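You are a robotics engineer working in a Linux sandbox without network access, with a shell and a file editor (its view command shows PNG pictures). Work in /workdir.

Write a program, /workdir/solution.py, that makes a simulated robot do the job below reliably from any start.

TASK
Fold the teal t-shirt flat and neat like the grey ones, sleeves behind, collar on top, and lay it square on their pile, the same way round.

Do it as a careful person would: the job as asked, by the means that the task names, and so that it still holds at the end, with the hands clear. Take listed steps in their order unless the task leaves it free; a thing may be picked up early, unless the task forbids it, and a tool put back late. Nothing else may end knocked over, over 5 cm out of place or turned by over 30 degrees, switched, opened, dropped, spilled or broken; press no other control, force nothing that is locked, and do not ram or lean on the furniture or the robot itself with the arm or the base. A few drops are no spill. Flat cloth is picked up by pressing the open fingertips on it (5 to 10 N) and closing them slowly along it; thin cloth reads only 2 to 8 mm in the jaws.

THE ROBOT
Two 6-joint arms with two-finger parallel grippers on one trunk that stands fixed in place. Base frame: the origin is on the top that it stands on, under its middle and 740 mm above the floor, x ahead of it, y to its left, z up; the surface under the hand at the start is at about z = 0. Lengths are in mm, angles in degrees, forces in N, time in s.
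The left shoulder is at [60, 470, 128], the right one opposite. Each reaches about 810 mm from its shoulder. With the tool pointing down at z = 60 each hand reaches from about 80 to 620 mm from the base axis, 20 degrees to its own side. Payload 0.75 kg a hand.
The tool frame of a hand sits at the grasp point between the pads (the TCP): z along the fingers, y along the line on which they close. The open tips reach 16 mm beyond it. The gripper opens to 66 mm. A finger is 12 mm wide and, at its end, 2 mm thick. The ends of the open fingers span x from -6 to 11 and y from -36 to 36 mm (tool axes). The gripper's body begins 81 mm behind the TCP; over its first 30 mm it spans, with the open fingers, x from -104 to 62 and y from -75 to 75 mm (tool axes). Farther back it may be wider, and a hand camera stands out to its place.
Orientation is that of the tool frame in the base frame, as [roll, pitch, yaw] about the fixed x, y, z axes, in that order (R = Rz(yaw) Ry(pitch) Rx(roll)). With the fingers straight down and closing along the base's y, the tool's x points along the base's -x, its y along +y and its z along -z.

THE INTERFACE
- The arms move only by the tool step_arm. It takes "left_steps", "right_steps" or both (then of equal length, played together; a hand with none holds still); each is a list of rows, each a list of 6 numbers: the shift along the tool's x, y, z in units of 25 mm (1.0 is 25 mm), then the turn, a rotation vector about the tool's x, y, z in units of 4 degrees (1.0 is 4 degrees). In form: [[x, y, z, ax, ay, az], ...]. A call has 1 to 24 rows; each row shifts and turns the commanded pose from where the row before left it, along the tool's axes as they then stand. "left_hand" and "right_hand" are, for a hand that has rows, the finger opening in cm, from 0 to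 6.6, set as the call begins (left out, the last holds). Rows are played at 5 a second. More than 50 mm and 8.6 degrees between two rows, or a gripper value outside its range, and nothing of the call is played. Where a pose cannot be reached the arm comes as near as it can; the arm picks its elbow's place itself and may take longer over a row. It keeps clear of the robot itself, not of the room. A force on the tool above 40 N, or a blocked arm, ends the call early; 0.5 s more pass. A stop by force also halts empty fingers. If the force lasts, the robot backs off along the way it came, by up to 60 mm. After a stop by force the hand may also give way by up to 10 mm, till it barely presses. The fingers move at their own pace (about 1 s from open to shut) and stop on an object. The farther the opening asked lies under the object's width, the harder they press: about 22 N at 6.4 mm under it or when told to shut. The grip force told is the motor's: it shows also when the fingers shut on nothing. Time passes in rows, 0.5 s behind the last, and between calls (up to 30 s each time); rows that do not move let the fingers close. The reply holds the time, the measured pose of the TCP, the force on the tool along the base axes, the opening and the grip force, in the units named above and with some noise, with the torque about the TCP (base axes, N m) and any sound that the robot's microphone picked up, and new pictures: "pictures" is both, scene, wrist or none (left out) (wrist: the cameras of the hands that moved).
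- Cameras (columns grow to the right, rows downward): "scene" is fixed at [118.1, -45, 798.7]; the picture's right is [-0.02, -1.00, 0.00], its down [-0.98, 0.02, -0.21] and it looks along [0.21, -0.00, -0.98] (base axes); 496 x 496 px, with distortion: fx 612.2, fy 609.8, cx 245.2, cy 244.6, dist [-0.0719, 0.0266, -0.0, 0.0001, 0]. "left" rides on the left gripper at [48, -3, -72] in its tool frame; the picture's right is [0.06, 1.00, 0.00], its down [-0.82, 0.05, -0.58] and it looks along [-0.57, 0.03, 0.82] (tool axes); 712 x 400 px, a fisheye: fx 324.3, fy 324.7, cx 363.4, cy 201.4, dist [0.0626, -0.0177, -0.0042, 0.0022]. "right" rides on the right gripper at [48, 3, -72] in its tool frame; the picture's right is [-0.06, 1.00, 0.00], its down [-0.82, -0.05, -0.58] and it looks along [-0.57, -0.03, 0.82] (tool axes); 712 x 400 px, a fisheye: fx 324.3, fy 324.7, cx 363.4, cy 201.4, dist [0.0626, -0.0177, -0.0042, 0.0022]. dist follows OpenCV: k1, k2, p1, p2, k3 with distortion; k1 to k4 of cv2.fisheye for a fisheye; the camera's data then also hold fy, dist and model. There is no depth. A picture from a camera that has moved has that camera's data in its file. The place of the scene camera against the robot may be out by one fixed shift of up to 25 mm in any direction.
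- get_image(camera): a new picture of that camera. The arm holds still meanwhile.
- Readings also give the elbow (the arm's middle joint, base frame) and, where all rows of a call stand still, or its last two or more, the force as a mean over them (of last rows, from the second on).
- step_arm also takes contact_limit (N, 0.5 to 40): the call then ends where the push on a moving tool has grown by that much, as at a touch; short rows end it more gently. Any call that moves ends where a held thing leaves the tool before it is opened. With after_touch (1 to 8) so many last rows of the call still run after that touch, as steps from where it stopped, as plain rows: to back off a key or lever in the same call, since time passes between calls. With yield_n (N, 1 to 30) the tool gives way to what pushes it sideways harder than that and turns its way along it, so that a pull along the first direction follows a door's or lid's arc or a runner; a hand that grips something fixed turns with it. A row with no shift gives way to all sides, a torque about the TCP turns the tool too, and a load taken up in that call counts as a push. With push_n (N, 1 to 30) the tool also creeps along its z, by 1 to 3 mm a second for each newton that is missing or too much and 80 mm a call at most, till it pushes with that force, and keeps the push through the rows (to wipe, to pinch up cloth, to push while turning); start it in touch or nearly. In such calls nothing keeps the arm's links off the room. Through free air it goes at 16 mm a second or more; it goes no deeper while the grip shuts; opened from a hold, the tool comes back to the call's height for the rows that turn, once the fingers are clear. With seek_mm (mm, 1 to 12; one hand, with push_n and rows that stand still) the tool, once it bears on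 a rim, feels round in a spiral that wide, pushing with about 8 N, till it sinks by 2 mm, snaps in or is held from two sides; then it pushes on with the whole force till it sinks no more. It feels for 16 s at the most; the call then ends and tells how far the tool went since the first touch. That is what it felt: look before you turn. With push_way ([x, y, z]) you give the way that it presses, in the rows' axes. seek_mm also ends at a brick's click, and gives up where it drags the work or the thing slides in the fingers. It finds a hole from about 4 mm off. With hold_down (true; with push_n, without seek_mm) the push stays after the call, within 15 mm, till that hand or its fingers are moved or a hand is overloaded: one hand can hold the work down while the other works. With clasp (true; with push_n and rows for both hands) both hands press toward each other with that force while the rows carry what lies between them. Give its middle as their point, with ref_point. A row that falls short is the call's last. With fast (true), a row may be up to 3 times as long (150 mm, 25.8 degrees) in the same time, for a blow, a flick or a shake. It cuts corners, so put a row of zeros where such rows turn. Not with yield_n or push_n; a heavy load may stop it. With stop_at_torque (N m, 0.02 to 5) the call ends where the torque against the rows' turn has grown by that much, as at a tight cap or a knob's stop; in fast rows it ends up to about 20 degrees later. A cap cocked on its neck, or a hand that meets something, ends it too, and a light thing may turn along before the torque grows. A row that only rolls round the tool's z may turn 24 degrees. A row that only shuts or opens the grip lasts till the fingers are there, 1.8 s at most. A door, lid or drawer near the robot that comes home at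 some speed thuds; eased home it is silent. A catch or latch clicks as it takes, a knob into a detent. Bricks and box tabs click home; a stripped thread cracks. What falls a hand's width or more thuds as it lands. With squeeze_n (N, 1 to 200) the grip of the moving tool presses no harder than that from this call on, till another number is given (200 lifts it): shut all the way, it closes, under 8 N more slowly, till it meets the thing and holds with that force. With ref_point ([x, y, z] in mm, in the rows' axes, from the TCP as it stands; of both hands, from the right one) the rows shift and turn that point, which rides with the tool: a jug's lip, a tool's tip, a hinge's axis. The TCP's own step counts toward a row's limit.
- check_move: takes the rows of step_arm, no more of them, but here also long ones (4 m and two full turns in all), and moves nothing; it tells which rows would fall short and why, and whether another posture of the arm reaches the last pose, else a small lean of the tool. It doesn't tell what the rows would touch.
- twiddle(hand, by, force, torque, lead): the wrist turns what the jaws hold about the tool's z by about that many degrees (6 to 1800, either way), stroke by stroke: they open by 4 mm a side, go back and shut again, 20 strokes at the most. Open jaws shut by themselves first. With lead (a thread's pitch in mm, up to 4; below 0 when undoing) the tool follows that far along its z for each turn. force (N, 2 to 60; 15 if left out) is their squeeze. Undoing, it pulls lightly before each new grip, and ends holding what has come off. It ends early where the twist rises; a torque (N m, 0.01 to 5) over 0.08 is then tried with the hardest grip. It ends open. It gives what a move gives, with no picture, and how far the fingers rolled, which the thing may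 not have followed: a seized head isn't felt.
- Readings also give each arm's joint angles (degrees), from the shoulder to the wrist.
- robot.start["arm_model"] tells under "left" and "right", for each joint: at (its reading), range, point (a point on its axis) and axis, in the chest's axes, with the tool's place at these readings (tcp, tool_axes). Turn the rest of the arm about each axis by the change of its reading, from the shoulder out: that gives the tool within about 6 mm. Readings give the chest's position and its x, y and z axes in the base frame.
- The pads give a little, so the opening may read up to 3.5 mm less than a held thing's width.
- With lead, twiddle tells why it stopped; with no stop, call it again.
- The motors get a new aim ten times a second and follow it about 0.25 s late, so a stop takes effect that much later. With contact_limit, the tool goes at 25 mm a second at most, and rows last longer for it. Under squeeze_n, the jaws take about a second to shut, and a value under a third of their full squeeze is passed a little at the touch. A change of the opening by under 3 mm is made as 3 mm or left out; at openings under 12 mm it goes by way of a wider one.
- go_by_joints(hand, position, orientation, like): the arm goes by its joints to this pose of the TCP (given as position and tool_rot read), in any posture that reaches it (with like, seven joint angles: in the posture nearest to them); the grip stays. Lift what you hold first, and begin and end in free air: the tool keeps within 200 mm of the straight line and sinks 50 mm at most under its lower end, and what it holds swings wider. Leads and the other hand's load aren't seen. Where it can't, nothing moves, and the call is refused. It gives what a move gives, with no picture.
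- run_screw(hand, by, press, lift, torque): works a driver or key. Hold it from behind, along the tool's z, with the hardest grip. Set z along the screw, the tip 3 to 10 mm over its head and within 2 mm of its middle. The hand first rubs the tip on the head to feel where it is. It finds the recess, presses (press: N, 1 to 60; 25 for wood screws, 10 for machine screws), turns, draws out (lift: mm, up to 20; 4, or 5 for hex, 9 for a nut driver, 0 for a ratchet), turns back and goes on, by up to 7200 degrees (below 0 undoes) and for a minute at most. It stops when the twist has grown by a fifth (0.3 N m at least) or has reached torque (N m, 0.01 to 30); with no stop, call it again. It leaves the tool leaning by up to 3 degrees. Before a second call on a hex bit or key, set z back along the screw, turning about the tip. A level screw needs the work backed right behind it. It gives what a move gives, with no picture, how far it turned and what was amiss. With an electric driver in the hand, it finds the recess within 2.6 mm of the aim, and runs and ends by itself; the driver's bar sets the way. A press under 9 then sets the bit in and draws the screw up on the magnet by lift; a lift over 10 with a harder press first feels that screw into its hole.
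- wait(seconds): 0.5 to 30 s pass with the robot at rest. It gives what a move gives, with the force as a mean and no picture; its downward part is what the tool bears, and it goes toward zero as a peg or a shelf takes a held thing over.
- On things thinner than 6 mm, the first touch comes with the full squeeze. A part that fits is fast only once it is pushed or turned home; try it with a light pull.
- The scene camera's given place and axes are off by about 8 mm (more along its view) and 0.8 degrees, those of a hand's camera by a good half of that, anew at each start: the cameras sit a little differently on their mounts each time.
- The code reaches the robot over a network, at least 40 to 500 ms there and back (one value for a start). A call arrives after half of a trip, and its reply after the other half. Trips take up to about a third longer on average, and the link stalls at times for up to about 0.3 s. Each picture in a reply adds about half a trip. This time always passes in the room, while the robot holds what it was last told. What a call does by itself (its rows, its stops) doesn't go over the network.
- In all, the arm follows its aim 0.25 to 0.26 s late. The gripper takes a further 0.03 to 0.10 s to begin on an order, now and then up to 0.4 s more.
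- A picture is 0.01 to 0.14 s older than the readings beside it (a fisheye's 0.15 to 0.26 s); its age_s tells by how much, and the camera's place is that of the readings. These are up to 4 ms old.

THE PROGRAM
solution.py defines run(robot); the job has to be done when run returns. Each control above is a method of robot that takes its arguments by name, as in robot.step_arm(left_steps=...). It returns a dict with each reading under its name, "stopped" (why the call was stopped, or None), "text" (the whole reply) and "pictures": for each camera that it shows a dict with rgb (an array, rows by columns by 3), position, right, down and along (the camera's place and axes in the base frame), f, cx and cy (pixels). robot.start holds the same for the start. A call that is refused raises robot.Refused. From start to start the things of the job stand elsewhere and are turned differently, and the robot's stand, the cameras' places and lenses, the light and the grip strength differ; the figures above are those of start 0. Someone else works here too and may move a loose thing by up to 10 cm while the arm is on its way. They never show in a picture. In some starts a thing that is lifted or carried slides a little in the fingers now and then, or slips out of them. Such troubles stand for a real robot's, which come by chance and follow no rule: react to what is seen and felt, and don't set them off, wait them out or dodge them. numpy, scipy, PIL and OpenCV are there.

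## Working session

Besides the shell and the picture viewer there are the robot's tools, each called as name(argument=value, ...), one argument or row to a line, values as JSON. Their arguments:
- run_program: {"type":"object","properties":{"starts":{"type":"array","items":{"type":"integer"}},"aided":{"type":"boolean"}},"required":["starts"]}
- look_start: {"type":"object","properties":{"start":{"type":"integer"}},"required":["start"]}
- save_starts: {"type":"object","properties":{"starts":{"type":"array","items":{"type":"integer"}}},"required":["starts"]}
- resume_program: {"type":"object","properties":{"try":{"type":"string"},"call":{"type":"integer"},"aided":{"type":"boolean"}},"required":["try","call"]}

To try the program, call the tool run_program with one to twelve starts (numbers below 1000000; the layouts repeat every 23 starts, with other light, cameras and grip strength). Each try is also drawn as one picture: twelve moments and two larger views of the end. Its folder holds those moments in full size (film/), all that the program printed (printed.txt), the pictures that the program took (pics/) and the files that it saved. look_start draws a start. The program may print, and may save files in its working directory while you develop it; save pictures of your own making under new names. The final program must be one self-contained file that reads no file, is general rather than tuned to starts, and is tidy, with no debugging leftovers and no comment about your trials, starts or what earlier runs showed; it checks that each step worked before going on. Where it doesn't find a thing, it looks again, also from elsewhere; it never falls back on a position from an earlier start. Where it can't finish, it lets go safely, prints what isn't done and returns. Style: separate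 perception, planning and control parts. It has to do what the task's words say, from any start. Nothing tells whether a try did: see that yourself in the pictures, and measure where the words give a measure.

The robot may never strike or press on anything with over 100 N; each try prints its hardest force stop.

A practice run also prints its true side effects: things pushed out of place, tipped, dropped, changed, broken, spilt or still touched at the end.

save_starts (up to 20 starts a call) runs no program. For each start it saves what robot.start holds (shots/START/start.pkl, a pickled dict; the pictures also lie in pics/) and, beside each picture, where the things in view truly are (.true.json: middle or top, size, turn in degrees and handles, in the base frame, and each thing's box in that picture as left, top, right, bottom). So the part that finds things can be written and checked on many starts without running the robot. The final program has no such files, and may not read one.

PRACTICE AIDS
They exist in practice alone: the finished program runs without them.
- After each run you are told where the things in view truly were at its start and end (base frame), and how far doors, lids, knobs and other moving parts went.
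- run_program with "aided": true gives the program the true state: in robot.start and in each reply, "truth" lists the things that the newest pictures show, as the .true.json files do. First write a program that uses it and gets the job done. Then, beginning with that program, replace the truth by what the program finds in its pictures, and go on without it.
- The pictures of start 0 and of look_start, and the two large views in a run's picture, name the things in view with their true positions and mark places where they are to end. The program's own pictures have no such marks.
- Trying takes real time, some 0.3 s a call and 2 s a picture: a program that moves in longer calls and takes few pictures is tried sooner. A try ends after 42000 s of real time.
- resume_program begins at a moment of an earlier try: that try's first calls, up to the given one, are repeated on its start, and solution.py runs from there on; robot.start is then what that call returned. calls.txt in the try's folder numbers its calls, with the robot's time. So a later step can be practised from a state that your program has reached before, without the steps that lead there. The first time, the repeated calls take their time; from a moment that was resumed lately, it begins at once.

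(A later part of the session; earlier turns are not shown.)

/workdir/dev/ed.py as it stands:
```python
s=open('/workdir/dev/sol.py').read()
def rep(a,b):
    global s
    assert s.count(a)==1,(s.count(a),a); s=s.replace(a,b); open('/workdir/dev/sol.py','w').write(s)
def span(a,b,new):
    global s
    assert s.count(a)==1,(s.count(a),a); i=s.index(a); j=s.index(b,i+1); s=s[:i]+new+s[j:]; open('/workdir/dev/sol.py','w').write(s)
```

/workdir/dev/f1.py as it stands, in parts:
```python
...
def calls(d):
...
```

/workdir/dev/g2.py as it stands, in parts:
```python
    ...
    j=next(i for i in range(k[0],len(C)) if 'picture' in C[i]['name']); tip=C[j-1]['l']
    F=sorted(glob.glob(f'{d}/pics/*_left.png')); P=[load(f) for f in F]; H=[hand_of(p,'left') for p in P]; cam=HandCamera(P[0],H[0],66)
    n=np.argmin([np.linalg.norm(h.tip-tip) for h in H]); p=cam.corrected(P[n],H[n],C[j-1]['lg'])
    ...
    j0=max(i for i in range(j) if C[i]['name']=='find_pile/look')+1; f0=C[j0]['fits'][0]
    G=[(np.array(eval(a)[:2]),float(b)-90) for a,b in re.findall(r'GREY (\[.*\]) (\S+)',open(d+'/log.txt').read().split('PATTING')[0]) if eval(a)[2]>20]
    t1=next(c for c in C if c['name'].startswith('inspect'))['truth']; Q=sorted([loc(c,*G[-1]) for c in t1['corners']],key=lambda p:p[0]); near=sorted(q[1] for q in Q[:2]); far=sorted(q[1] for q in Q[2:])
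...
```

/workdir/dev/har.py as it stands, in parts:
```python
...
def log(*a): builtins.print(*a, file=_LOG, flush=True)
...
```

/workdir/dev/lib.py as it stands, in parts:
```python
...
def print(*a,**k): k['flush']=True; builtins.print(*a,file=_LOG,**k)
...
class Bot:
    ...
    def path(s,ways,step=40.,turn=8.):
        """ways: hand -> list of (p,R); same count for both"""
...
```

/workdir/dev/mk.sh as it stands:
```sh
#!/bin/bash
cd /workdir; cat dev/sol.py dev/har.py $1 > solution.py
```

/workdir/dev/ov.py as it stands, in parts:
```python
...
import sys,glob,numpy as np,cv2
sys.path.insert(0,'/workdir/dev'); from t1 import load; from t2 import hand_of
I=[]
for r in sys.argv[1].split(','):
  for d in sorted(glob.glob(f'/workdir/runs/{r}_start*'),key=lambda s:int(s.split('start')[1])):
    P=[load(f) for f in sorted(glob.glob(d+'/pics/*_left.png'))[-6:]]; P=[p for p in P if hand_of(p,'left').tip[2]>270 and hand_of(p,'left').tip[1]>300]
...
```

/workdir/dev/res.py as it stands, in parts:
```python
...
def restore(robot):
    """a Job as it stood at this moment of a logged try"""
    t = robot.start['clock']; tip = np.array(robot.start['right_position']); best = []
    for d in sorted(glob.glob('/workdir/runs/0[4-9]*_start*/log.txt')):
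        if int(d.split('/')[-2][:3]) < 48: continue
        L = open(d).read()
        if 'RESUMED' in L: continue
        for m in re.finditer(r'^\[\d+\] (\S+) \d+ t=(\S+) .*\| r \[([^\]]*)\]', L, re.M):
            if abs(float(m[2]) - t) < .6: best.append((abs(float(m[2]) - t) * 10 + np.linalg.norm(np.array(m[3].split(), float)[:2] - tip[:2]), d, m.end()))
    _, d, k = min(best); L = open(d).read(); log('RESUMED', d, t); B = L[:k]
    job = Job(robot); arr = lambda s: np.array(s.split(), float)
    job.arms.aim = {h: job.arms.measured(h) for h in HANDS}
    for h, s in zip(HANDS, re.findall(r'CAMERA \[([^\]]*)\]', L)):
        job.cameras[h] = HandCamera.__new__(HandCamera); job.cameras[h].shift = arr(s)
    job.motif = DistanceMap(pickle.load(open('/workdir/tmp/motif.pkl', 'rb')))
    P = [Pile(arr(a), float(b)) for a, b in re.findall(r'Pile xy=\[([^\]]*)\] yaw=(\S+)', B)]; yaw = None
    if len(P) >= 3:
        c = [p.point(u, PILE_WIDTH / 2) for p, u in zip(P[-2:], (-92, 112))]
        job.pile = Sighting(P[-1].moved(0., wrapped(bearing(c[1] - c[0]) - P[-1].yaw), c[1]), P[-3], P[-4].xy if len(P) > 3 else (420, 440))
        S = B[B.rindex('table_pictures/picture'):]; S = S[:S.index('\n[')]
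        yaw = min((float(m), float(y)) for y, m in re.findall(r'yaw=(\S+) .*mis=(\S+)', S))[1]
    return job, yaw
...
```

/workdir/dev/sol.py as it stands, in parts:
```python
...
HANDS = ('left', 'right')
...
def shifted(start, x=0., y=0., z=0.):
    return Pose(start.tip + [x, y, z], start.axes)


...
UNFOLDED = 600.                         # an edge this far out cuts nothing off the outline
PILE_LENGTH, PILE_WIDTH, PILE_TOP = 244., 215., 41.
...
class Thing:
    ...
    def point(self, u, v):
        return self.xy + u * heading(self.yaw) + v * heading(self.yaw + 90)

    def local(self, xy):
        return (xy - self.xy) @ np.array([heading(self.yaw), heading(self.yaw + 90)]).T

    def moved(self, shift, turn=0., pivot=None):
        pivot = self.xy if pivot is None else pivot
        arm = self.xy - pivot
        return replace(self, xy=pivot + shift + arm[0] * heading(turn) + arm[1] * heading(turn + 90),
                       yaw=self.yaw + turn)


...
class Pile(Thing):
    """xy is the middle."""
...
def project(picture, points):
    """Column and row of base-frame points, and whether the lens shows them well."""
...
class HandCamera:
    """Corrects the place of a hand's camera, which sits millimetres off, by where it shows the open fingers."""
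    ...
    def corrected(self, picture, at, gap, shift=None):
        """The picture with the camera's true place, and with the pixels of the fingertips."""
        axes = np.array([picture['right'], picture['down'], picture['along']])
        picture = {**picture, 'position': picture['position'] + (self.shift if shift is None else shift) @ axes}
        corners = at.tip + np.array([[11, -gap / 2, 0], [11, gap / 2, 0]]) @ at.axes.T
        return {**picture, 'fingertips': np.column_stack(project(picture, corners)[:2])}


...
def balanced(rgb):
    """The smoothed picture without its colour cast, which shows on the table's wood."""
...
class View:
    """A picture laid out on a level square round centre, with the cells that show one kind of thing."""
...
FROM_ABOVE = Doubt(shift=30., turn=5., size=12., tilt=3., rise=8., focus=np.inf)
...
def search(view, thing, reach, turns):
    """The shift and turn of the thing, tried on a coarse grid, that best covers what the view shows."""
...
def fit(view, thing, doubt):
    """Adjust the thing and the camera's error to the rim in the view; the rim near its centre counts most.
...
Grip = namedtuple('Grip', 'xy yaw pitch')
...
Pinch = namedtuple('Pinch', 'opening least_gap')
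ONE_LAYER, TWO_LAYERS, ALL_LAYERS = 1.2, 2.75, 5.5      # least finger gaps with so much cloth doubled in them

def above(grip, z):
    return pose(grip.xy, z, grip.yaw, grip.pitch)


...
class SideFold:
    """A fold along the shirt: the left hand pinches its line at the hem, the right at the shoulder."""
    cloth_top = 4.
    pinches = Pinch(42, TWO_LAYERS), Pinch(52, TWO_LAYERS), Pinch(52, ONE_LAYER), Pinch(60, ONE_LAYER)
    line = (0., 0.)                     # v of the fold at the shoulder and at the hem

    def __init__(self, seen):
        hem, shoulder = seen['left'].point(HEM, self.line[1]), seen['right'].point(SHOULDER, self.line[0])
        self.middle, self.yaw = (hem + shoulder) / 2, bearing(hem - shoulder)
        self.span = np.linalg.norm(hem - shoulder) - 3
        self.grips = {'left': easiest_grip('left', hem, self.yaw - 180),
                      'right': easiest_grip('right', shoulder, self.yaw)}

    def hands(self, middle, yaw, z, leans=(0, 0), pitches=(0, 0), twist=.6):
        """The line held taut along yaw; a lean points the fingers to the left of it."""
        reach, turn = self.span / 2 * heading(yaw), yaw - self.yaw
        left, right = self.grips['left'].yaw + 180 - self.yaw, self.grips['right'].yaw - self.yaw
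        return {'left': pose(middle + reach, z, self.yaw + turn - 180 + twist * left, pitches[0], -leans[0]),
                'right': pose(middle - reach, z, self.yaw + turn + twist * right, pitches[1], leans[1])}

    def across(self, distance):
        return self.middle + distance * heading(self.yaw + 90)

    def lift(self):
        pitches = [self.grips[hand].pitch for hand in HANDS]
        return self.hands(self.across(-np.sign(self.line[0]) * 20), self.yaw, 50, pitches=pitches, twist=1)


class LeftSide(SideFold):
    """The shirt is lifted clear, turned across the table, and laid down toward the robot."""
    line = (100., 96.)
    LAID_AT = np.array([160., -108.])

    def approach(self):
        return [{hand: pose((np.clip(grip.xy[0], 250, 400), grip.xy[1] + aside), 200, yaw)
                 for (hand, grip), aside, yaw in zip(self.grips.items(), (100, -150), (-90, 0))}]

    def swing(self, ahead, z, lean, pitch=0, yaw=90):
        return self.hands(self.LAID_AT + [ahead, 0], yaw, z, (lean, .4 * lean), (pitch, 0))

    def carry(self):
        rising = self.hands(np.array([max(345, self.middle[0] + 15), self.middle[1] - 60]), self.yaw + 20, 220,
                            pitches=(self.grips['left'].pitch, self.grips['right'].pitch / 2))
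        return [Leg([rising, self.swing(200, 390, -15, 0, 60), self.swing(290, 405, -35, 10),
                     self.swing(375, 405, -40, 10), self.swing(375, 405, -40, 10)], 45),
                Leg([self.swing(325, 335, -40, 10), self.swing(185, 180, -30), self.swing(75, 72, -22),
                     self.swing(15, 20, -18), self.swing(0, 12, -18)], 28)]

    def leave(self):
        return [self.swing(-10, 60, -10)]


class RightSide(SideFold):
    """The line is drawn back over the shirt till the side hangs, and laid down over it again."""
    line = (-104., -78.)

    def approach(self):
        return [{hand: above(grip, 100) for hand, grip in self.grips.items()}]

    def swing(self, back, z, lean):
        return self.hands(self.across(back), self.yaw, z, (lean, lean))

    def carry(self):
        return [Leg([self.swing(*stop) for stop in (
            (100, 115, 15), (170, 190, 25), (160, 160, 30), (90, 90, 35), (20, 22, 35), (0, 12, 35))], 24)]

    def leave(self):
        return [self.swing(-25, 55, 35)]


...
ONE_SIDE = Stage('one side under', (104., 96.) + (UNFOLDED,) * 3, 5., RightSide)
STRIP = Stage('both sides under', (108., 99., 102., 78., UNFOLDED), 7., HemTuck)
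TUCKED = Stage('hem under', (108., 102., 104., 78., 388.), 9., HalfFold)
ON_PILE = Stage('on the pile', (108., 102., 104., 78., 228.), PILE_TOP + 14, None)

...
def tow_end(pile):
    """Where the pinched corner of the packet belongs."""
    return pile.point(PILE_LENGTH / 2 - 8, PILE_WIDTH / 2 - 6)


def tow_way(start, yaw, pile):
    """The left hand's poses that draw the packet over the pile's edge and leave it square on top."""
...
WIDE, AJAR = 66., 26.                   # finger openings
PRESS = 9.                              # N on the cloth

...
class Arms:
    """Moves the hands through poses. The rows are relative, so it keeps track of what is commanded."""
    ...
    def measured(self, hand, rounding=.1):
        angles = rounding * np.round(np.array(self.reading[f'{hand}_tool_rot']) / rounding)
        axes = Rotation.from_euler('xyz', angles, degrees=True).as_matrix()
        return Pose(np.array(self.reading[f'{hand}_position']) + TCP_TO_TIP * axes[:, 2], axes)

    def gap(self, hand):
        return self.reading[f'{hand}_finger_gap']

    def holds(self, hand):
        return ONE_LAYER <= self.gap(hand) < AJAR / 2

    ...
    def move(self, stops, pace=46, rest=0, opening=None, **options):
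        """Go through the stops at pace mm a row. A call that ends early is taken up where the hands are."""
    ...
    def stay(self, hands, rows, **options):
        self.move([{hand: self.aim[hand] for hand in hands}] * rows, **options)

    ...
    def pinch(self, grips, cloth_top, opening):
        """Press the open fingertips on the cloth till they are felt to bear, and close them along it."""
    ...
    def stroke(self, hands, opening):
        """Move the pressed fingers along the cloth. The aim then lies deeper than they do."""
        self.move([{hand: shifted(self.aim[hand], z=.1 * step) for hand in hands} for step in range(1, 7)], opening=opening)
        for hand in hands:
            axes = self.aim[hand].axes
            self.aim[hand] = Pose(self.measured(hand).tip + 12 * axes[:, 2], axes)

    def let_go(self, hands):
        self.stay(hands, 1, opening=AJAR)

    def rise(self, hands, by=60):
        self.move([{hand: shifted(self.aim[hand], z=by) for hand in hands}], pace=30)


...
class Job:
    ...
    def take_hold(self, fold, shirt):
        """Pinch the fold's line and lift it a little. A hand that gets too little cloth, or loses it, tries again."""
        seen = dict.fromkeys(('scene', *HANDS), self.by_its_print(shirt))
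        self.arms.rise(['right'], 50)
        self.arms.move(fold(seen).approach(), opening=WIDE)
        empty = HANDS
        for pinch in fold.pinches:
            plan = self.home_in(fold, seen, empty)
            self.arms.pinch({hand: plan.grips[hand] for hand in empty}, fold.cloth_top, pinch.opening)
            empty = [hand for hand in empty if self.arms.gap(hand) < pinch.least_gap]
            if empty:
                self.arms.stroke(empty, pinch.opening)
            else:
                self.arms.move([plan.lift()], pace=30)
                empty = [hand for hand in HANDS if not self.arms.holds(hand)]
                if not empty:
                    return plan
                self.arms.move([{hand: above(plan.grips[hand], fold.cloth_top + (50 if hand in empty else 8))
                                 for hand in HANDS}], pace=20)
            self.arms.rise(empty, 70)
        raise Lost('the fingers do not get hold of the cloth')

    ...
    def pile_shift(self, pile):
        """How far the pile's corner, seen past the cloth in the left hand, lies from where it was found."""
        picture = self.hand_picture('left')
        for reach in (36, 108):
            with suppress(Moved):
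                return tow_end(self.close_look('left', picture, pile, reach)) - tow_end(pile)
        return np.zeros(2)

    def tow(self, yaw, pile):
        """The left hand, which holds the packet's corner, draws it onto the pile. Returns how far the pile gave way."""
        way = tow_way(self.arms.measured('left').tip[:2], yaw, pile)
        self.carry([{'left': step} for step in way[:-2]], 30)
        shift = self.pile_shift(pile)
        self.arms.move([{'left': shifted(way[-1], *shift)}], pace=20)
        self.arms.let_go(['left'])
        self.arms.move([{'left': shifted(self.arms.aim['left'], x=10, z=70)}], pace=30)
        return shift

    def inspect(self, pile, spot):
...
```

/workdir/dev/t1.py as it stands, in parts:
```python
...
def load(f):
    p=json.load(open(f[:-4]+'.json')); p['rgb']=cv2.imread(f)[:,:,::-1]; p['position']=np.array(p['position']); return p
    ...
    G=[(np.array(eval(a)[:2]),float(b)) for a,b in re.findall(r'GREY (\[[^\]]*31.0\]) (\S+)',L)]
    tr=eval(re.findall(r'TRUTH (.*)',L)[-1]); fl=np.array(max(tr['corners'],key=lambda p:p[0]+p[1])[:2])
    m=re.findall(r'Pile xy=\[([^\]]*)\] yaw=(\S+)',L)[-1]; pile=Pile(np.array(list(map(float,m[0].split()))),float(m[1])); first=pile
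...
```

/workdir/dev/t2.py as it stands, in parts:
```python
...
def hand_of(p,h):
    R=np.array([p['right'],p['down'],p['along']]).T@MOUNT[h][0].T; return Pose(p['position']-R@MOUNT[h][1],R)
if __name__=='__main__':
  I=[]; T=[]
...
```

View /workdir/tmp/o.png

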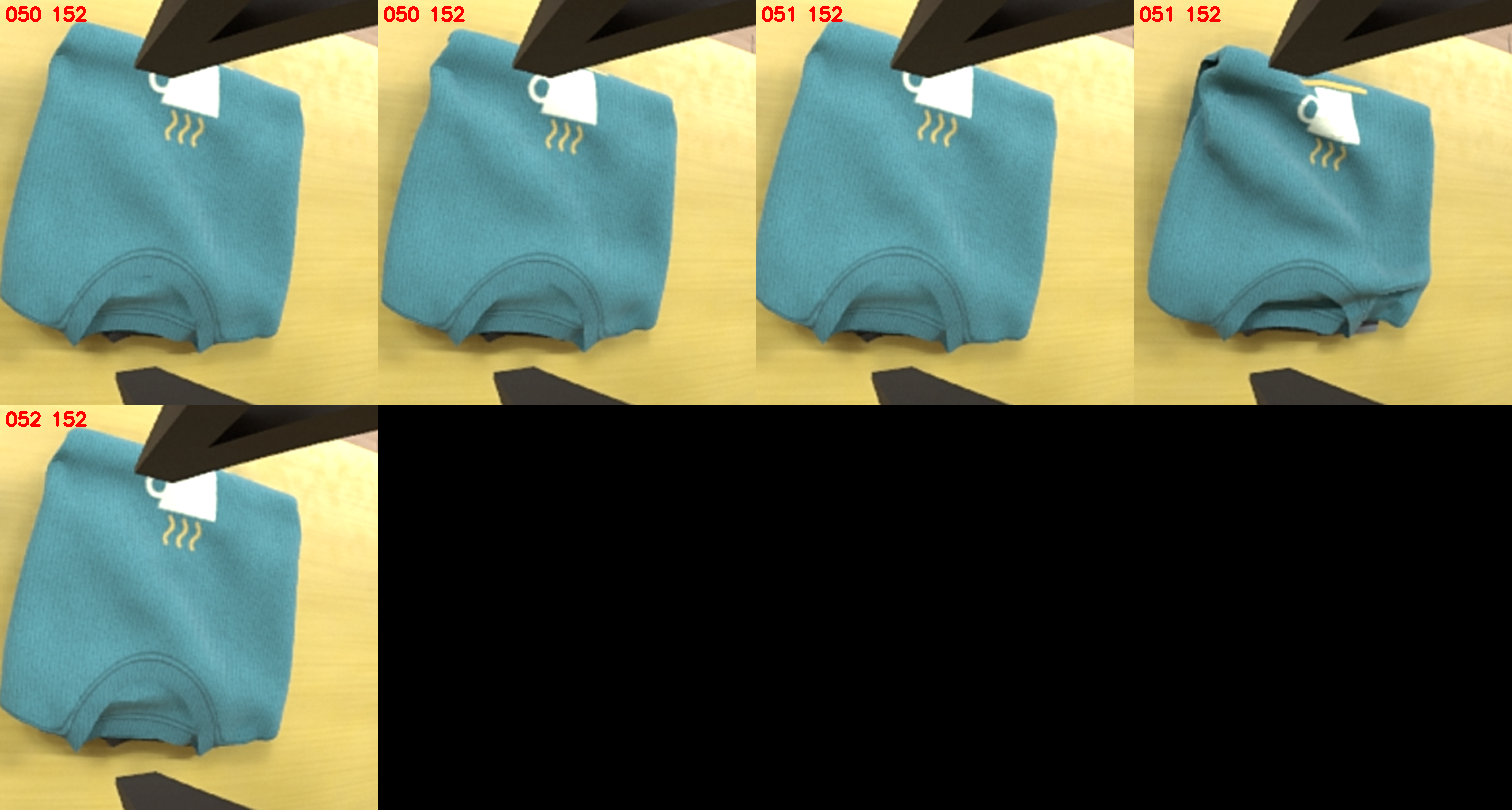

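```bash
cd /workdir && cat > dev/ev2.py <<'EOF'
"""outline of the final packet in the top slab's frame, from the overview pictures before and after. Unaided runs: tmp/slab.txt holds 'run start dx dy dyaw'"""
import sys,glob,re,os,numpy as np,cv2
sys.path.insert(0,'/workdir/dev'); import sol; from sol import *; from t1 import load; from t2 import hand_of
last={}; _ls=sol.least_squares
def ls(*a,**k): r=_ls(*a,**k); last['x']=r.x; return r
sol.least_squares=ls
SL={tuple(l.split()[:2]):np.array(l.split()[2:],float) for l in open('/workdir/tmp/slab.txt')} if os.path.exists('/workdir/tmp/slab.txt') else {}
def one(d):
    run,st=d.split('/')[-1].split('_start'); F=sorted(glob.glob(f'{d}/pics/*_left.png')); P=[load(f) for f in F]; H=[hand_of(p,'left') for p in P]; cam=HandCamera(P[0],H[0],66)
    ov=[i for i,h in enumerate(H) if h.tip[2]>270 and h.tip[1]>300]
    if len(ov)<2: return
    b=ov[-1]; a=[i for i in ov[:-1] if np.linalg.norm(H[i].tip-H[b].tip)<25 and i<b-3]
    if not a: return
    pa,pb=(cam.corrected(P[i],H[i],66) for i in(a[-1],b)); spot=H[b].tip[:2]-[-10,85]
    pile=Pile(spot,0.); pile=search(View(pa,pile,spot,330),pile,120,range(-12,13,6)); va=View(pa,pile,pile.xy,180); pile=fit(va,pile,FROM_ABOVE).thing; tilt,rise=last['x'][3:5]*3,last['x'][5]*8
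    t=None; dr=SL.get((run,st),np.zeros(3))
    if os.path.exists(d+'/log.txt'):
        L=open(d+'/log.txt').read(); G=[np.array([*eval(x)[:2],float(y)-90]) for x,y in re.findall(r'GREY (\[.*\]) (\S+)',L) if eval(x)[2]>20]
        if G: dr=G[-1]-G[0]; t=eval(re.findall(r'TRUTH (.*)',L)[-1]); top=Pile(G[-1][:2],G[-1][2])
    now=pile.moved(dr[:2],dr[2]); s=np.arange(-170,171.); uv=np.stack(np.meshgrid(s,s,indexing='ij'),-1); xy=now.point(uv[...,:1],uv[...,1:])
    piv=np.array([*va.centre,va.z]); X=np.dstack([xy,np.full(xy.shape[:2],54.-rise)]).reshape(-1,3); X=piv+Rotation.from_rotvec([*tilt,0],degrees=True).inv().apply(X-piv)
    c,r,g=project(pb,X.reshape(341,341,3)); w=c.astype(np.float32),r.astype(np.float32); rgb=cv2.remap(balanced(pb['rgb']),*w,cv2.INTER_LINEAR)
    m=ndimage.binary_opening(rgb[...,1]-rgb[...,0]>.1*(rgb[...,1]+rgb[...,0])+1,iterations=3); lab,_=ndimage.label(m)
    if not m.any(): return
    m=lab==np.bincount(lab[lab>0]).argmax(); Q=uv[m]; lo,hi=Q.min(0),Q.max(0); e=np.array([-122-lo[0],hi[0]-122,hi[1]-107.5,-107.5-lo[1]])
    (_,_),(a1,a2),an=cv2.minAreaRect(Q.astype(np.float32)); 
    if an>45: an-=90; a1,a2=a2,a1
    if an<-45: an+=90; a1,a2=a2,a1
    ed=[f(Q[abs(Q[:,0]-u)<12,1]) for u in(-65,70) for f in(np.max,np.min)]
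    ok=np.abs(e).max()<=25 and abs(a1-244)<=25 and abs(a2-215)<=25
    raw=cv2.remap(pb['rgb'],*w,cv2.INTER_CUBIC); im=np.clip(raw[::-1,::-1,::-1]*(135/np.median(raw[m][:,1])),0,255).astype(np.uint8).copy(); cv2.rectangle(im,(170-107,170-122),(170+107,170+122),(0,0,255)); 
    if t:
        for q in t.get('corners',[])+[t['neck']]: u,v=top.local(np.array(q[:2])); cv2.circle(im,(int(170-v),int(170-u)),3,(255,0,255),-1)
    cv2.putText(im,st,(5,20),0,.6,(0,0,160),2)
    return '%s %6s near%4d far%4d left%4d right%4d %3dx%3d turn%3d | near %4d %4d far %4d %4d | drag %2d %s'%(run,st,*e,a1,a2,an,*ed,np.hypot(*dr[:2]),'ok' if ok else 'BAD'),[*e,a1,a2,an,*ed],im
if __name__=='__main__':
    from multiprocessing import Pool
    D=sum((sorted(glob.glob(f'/workdir/runs/{r}_start*'),key=lambda s:int(s.split('start')[1])) for r in sys.argv[1:]),[])
    O=[o for o in Pool(4).map(one,D) if o]; print('\n'.join(o[0] for o in O)); R=np.array([o[1] for o in O]); print('mean',R.mean(0).round(),'\nsd  ',R.std(0).round()); I=[cv2.resize(o[2],None,fx=.78,fy=.78,interpolation=cv2.INTER_AREA) if len(O)>12 else o[2] for o in O]; n=6 if len(O)>12 else 4
    while len(I)%n: I.append(0*I[0])
    cv2.imwrite('/workdir/tmp/o.png',np.vstack([np.hstack(I[i:i+n]) for i in range(0,len(I),n)]))
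EOF
time python3 dev/ev2.py 047 048
```

```text
047    143 near  16 far  -4 left   9 right   9 255x233 turn  0 | near  116 -117 far  114 -109 | drag  0 ok
047    145 near  17 far   9 left  24 right   7 264x246 turn -3 | near  131 -115 far  122 -115 | drag 18 BAD
047    146 near   8 far  10 left  13 right  -5 259x221 turn -1 | near  121  -99 far  112 -101 | drag  0 ok
047    147 near  15 far   6 left   9 right  14 265x238 turn -1 | near  117 -122 far  109 -116 | drag  7 ok
047    157 near  18 far   7 left   9 right  22 269x245 turn  0 | near  114 -129 far  112 -120 | drag  1 BAD
048    142 near  11 far   8 left   1 right  12 262x224 turn  1 | near  104 -119 far  106 -115 | drag  2 ok
048    148 near   9 far  19 left   3 right  24 268x228 turn  5 | near   95 -132 far  110 -119 | drag 12 ok
048    149 near   6 far  21 left   1 right  18 267x230 turn  2 | near  103 -126 far  107 -120 | drag  0 ok
048    150 near  -2 far   8 left   9 right   7 247x232 turn -1 | near  117 -115 far  108 -110 | drag  0 ok
048    151 near  -3 far  19 left  13 right   0 258x228 turn -4 | near  121 -106 far  103 -104 | drag 17 ok
048    152 near  10 far  15 left  32 right   6 264x249 turn -5 | near  139 -111 far  126 -114 | drag 20 BAD
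048    153 near  19 far  -4 left  18 right   0 258x231 turn -1 | near  126 -105 far  117 -107 | drag  9 ok
048    154 near  15 far   6 left   2 right  11 262x228 turn  1 | near  109 -119 far  110 -110 | drag  1 ok
048    156 near  -2 far  17 left  20 right  30 257x266 turn  1 | near  128 -138 far  119 -120 | drag  1 BAD
048    159 near   6 far   9 left   0 right   8 252x224 turn  5 | near  107 -116 far  108  -93 | drag  1 ok
mean [  10.   10.   11.   11.  261.  235.    0.  117. -118.  112. -112.] 
sd   [ 7.  7.  9.  9.  6. 12.  3. 11. 10.  6.  8.]
real	0m5.139s
user	0m9.101s
sys	0m0.495s
```

View /workdir/tmp/o.png

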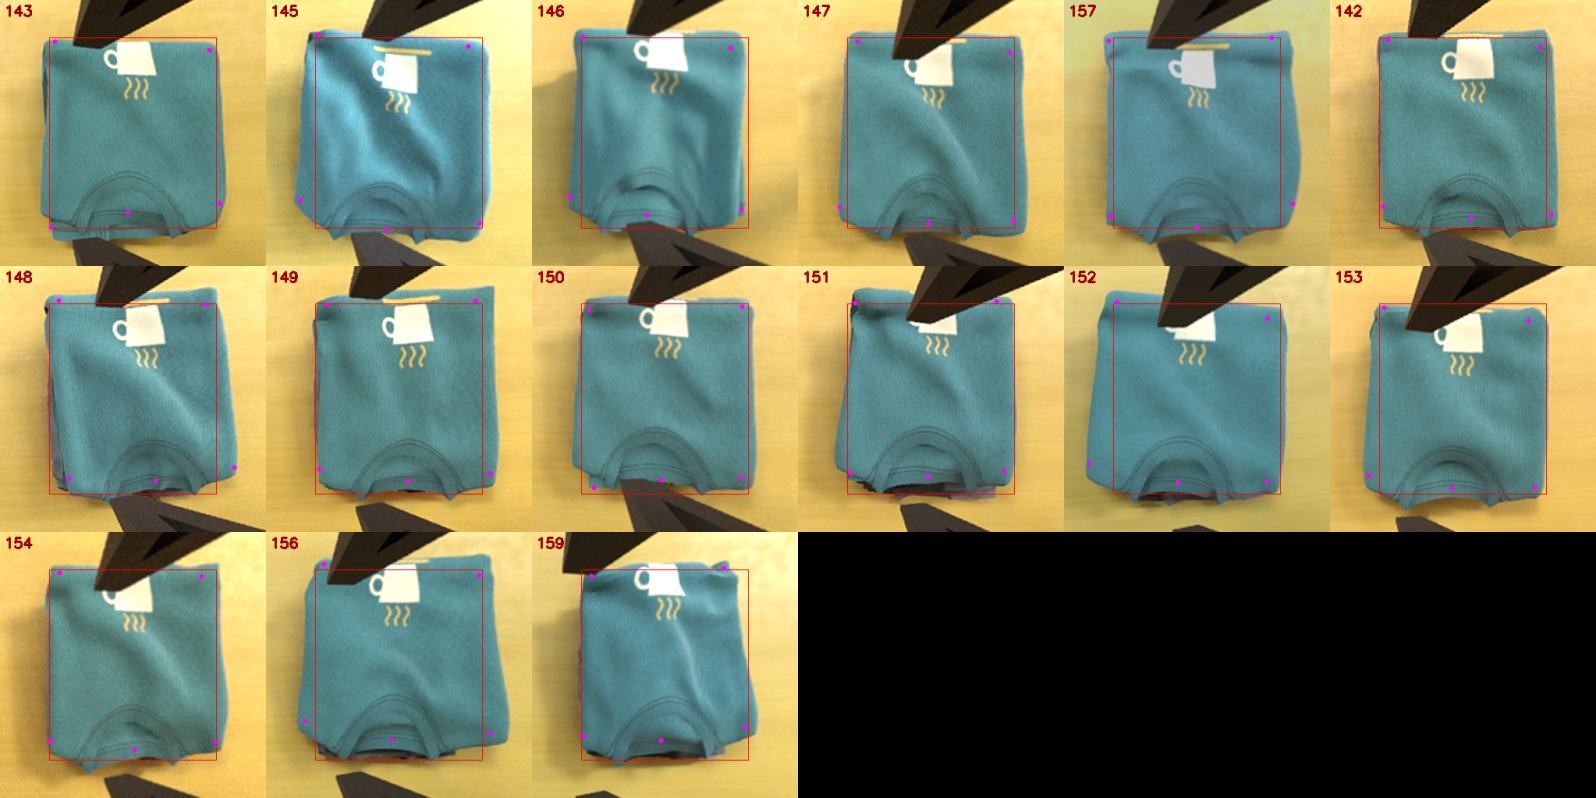

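```bash
cd /workdir && PYTHONPATH=dev python3 - <<'EOF'
from ed import *
rep("line = (100., 96.)","line = (99., 95.)")
rep("line = (-104., -78.)","line = (-96., -78.)")
rep("(108., 99., 102., 78., UNFOLDED)","(104., 98., 95., 80., UNFOLDED)")
rep("(108., 102., 104., 78., 388.)","(105., 102., 98., 80., 385.)")
rep("(108., 102., 104., 78., 228.)","(108., 102., 104., 80., 228.)")
rep("PILE_LENGTH / 2 - 8, PILE_WIDTH / 2 - 6","PILE_LENGTH / 2 - 11, PILE_WIDTH / 2 - 8")
span("    def tow(self, yaw, pile):","        self.arms.let_go(['left'])",'''    def tow(self, yaw, pile):
        """The left hand, which holds the packet's corner, draws it onto the pile. Returns how far the pile gave way.

        Where the top grey shirt slides along a little, the packet is laid between it and the rest of the pile.
        """
        way = tow_way(self.arms.measured('left').tip[:2], yaw, pile)
        self.carry([{'left': step} for step in way[:-2]], 30)
        shift = self.pile_shift(pile)
        self.arms.move([{'left': shifted(way[-1], *(shift - np.clip(shift / 3, -6, 6)))}], pace=20)
''')
EOF
cat > dev/x3.py <<'EOF'
def _run(robot):
    A = Arms(robot)
    for k in range(6):
        G = {'left': Grip(np.array([420. - 50 * k, 60]), -90, 0), 'right': Grip(np.array([420. - 50 * k, -150]), 90, 0)}
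        A.move([{h: above(g, 60) for h, g in G.items()}], opening=66); A.pinch(G, 4, 42)
        f = lambda: [(A.gap(h), A.reading[h + '_gripper_force']) for h in HANDS]; o = [f()]
        A.move([{h: above(g, 30) for h, g in G.items()}], pace=15); o.append(f())
        A.stay(HANDS, 3, opening=0, **({'squeeze_n': 20} if k > 2 else {})); o.append(f())
        A.move([{h: above(g, 45) for h, g in G.items()}], pace=15); o.append(f()); print(k, *o)
        A.move([{h: above(g, 10) for h, g in G.items()}], pace=25); A.stay(HANDS, 1, opening=42, squeeze_n=200); A.rise(HANDS, 40)
EOF
: > tmp/queue.txt; dev/mk.sh dev/x3.py
```

```text
(no output)
```

run_program(
  starts=[151],
  aided=true,
)

```text
start 151: the program crashed; ended at 44 s after 26 calls; force stops 0; side effects: none; picture: runs/053_start151/film.png
truly, at the start (base frame, mm): teal t-shirt middle [319.0, -33.0, 2.0], its own corners (two of the hem, then the upper outer ends) [[577.0, -217.0, 2.0], [580.0, 147.0, 3.0], [194.0, 242.0, 3.0], [190.0, -306.0, 3.0]], the middle of its top edge [95.0, -31.0, 2.0], 100% lying open; folded grey t-shirt middle [430.0, 408.0, 31.0], turned 91.0 degrees; folded grey t-shirt middle [422.0, 403.0, 10.0], turned 89.0 degrees
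truly, at the end (base frame, mm): teal t-shirt middle [335.0, -32.0, 4.0], its own corners (two of the hem, then the upper outer ends) [[545.0, -216.0, 6.0], [546.0, 143.0, 2.0], [252.0, 244.0, 2.0], [209.0, -298.0, 2.0]], the middle of its top edge [133.0, -18.0, 2.0], 91% lying open; folded grey t-shirt middle [422.0, 403.0, 10.0], turned 89.0 degrees; folded grey t-shirt middle [430.0, 408.0, 31.0], turned 91.0 degrees
0 [(3.7, 12.8), (4.1, 6.1)] [(3.4, 12.9), (4.1, 5.7)] [(3.4, 12.6), (4.1, 5.4)] [(3.4, 12.3), (4.1, 5.8)]
1 [(4.1, 7.4), (0.0, 22.8)] [(3.7, 6.6), (0.0, 22.8)] [(3.7, 6.4), (0.0, 23.1)] [(3.7, 6.7), (0.0, 22.9)]
Traceback (most recent call last):
  File "solution.py", line 1032, in run
    try: _run(_Spy(robot))
         ~~~~^^^^^^^^^^^^^
  File "solution.py", line 1038, in _run
    A.move([{h: above(g, 60) for h, g in G.items()}], opening=66); A.pinch(G, 4, 42)
    ~~~~~~^^^^^^^^^^^^^^^^^^^^^^^^^^^^^^^^^^^^^^^^^^^^^^^^^^^^^^^
  File "solution.py", line 681, in move
    raise Blocked(f'a move was stopped: {trouble}')
<run_path>.Blocked: a move was stopped: stopped in row 2 (right hand): the arm was blocked (hand on the other arm); the commanded pose is now the measured one
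```

```bash
cd /workdir && cat > dev/x3.py <<'EOF'
def _run(robot):
    A = Arms(robot)
    for k in range(6):
        G = {'left': Grip(np.array([470. - 55 * k, 90]), -20, 0), 'right': Grip(np.array([470. - 55 * k, -160]), 20, 0)}
        A.move([{h: above(g, 60) for h, g in G.items()}], opening=66, squeeze_n=200 if k < 3 else 18); A.pinch(G, 4, 42)
        f = lambda: [(A.gap(h), A.reading[h + '_gripper_force']) for h in HANDS]; o = [f()]
        A.move([{h: above(g, 30) for h, g in G.items()}], pace=15, opening=0, squeeze_n=18); o.append(f())
        A.move([{h: above(g, 45) for h, g in G.items()}], pace=15); o.append(f()); print(k, *o)
        A.move([{h: above(g, 10) for h, g in G.items()}], pace=25); A.stay(HANDS, 1, opening=42); A.rise(HANDS, 40)
EOF
: > tmp/queue.txt; dev/mk.sh dev/x3.py
```

```text
(no output)
```

run_program(
  starts=[151],
  aided=true,
)

```text
start 151: the program ran to its end; ended at 96 s after 60 calls; force stops 0; side effects: none; picture: runs/054_start151/film.png
truly, at the start (base frame, mm): teal t-shirt middle [319.0, -33.0, 2.0], its own corners (two of the hem, then the upper outer ends) [[577.0, -217.0, 2.0], [580.0, 147.0, 3.0], [194.0, 242.0, 3.0], [190.0, -306.0, 3.0]], the middle of its top edge [95.0, -31.0, 2.0], 100% lying open; folded grey t-shirt middle [430.0, 408.0, 31.0], turned 91.0 degrees; folded grey t-shirt middle [422.0, 403.0, 10.0], turned 89.0 degrees
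truly, at the end (base frame, mm): teal t-shirt middle [328.0, -29.0, 6.0], its own corners (two of the hem, then the upper outer ends) [[555.0, -206.0, 2.0], [535.0, 149.0, 2.0], [200.0, 204.0, 1.0], [217.0, -259.0, 1.0]], the middle of its top edge [144.0, -41.0, 2.0], 81% lying open; folded grey t-shirt middle [422.0, 403.0, 10.0], turned 89.0 degrees; folded grey t-shirt middle [430.0, 408.0, 31.0], turned 91.0 degrees
0 [(3.4, 32.2), (4.1, 3.7)] [(3.4, 19.9), (2.0, 19.5)] [(3.4, 20.0), (2.0, 19.5)]
1 [(5.4, 5.2), (2.7, 11.1)] [(3.4, 19.8), (2.4, 19.9)] [(3.4, 20.1), (2.4, 19.9)]
2 [(5.4, 6.2), (4.1, 9.9)] [(3.7, 19.8), (3.7, 19.5)] [(3.7, 19.4), (3.7, 20.2)]
3 [(3.7, 20.2), (3.7, 19.3)] [(3.7, 20.0), (3.7, 19.5)] [(3.7, 20.3), (3.7, 19.2)]
4 [(4.8, 20.1), (3.4, 18.9)] [(4.8, 20.4), (3.4, 18.9)] [(4.8, 19.7), (3.4, 19.1)]
5 [(3.4, 19.6), (4.1, 17.4)] [(3.4, 19.8), (4.1, 17.8)] [(3.4, 20.3), (4.1, 18.0)]
```

```bash
cd /workdir && python3 - <<'EOF'
import sys,glob,re,numpy as np
sys.path.insert(0,'dev'); from f1 import calls
S=[];X=[]
for d in sorted(glob.glob('runs/04[5-8]_start*')):
    C=calls(d); n=0
    for i,c in enumerate(C[:-1]):
        if c['name'].endswith('/carry') and C[i+1]['name'].endswith('let_go') and 'lg' in c and 'rg' in c:
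            n+=1; pl=next(x['lg'] for x in C[i::-1] if x['name'].startswith('pinch/') and x.get('lg',99)<12) if any(x['name']=='pinch/stroke' for x in C) else None
            if pl is None: continue
            pr=next(x['rg'] for x in C[i::-1] if x['name'].startswith('pinch/') and x.get('rg',99)<12)
            sv=next((x for x in C[i:] if x['fits']),None)
            (S if n<3 else X).extend([(c['lg'],pl),(c['rg'],pr)])
            if n<3 and (min(c['lg'],c['rg'])<2.9 or sv['truth']['top_z']>30): f=min(sv['fits'],key=lambda f:f[3]); print(d[5:],n,c['lg'],c['rg'],[v for v in f[2] if v<590],f[3],sv['truth']['top_z'])
print(np.histogram(np.array(S)[:,0],np.arange(1.5,6,.25))); print(np.histogram(np.array(X)[:,0],np.arange(2,9,.5))[0],np.histogram(np.array(X)[:,1],np.arange(2,9,.5)))
EOF
```

```text
046_start127 1 3.8 3.1 [104, 88] 0.0 34
046_start127 2 3.6 3.4 [113, 97, 100, 86] 0.0 32
046_start131 2 2.2 3.5 [111, 97, 101, 80] 0.0 24
046_start137 1 1.9 3.2 [98, 100] 0.018 50
046_start137 2 3.0 4.1 [110, 94, 110, 68] 0.002 44
047_start138 2 2.8 3.4 [109, 106, 104, 77] 0.0 25
047_start142 1 3.4 2.8 [126, 108] 0.0 24
047_start143 1 2.6 3.5 [106, 93] 0.0 28
047_start144 1 2.6 2.6 [112, 98] 0.0 22
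047_start146 1 3.9 2.8 [101, 91] 0.0 24
047_start146 2 2.2 3.9 [103, 96, 95, 84] 0.001 29
047_start157 2 0.0 3.5 [45, 94] 0.025 35
048_start142 1 3.4 2.7 [103, 106] 0.0 20
048_start149 1 2.7 3.6 [105, 100] 0.0 26
048_start155 1 2.8 3.6 [101, 91] 0.0 22
048_start159 2 2.0 4.2 [95, 73, 100, 81] 0.0 39
048_start160 1 1.8 2.8 [101, 113] 0.008 45
048_start160 2 3.2 3.7 [88, 105, 80, 81, 464] 0.024 40
(array([ 0,  2,  3,  0,  5, 14, 27,  9, 31, 17, 22,  5,  5,  2,  0,  0,  0]), array([1.5 , 1.75, 2.  , 2.25, 2.5 , 2.75, 3.  , 3.25, 3.5 , 3.75, 4.  ,
       4.25, 4.5 , 4.75, 5.  , 5.25, 5.5 , 5.75]))
[ 1  4  3  6  4  9 12 18 39 23 15  6  0] (array([ 2,  4,  1,  4,  3,  5,  2,  7, 29, 35, 24, 21,  3]), array([2. , 2.5, 3. , 3.5, 4. , 4.5, 5. , 5.5, 6. , 6.5, 7. , 7.5, 8. ,
       8.5]))
```

```bash
cd /workdir && PYTHONPATH=dev python3 - <<'EOF'
from ed import *
rep("= 1.2, 2.75, 5.5      #","= 1.2, 2.4, 5.        #")
rep("Pinch(52, ONE_LAYER), Pinch(60, ONE_LAYER)","Pinch(60, TWO_LAYERS), Pinch(60, ONE_LAYER)")
rep("PRESS = 9.                              # N on the cloth","PRESS, SQUEEZE = 9., 20.                # N on the cloth, from above and between the fingers")
rep("""        self.move([{hand: shifted(self.aim[hand], z=.1 * step) for hand in hands} for step in range(1, 7)], opening=opening)
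""","""        self.move([{hand: shifted(self.aim[hand], z=.1 * step) for hand in hands} for step in range(1, 7)],
                  opening=opening, squeeze_n=SQUEEZE)
""")
rep("empty = [hand for hand in HANDS if not self.arms.holds(hand)]","empty = [hand for hand in HANDS if self.arms.gap(hand) < min(pinch.least_gap, TWO_LAYERS)]")
EOF
dev/mk.sh; S=7 MISS=.1 python3 dev/fake.py 2>&1 | tail -3; cp dev/sol.py solution.py; cp dev/sol.py dev/sol_055.py
```

```text
    FIT 38 Shirt xy=[304. 392.] yaw=0.0 sizes=[110, 99, 104, 80, 225] spill=0 lack=0 area=44017 mis=0.000
    OFFSET 6 neck [-111.   -2.] yaw 0.9
The shirt is folded and lies on the pile.
```

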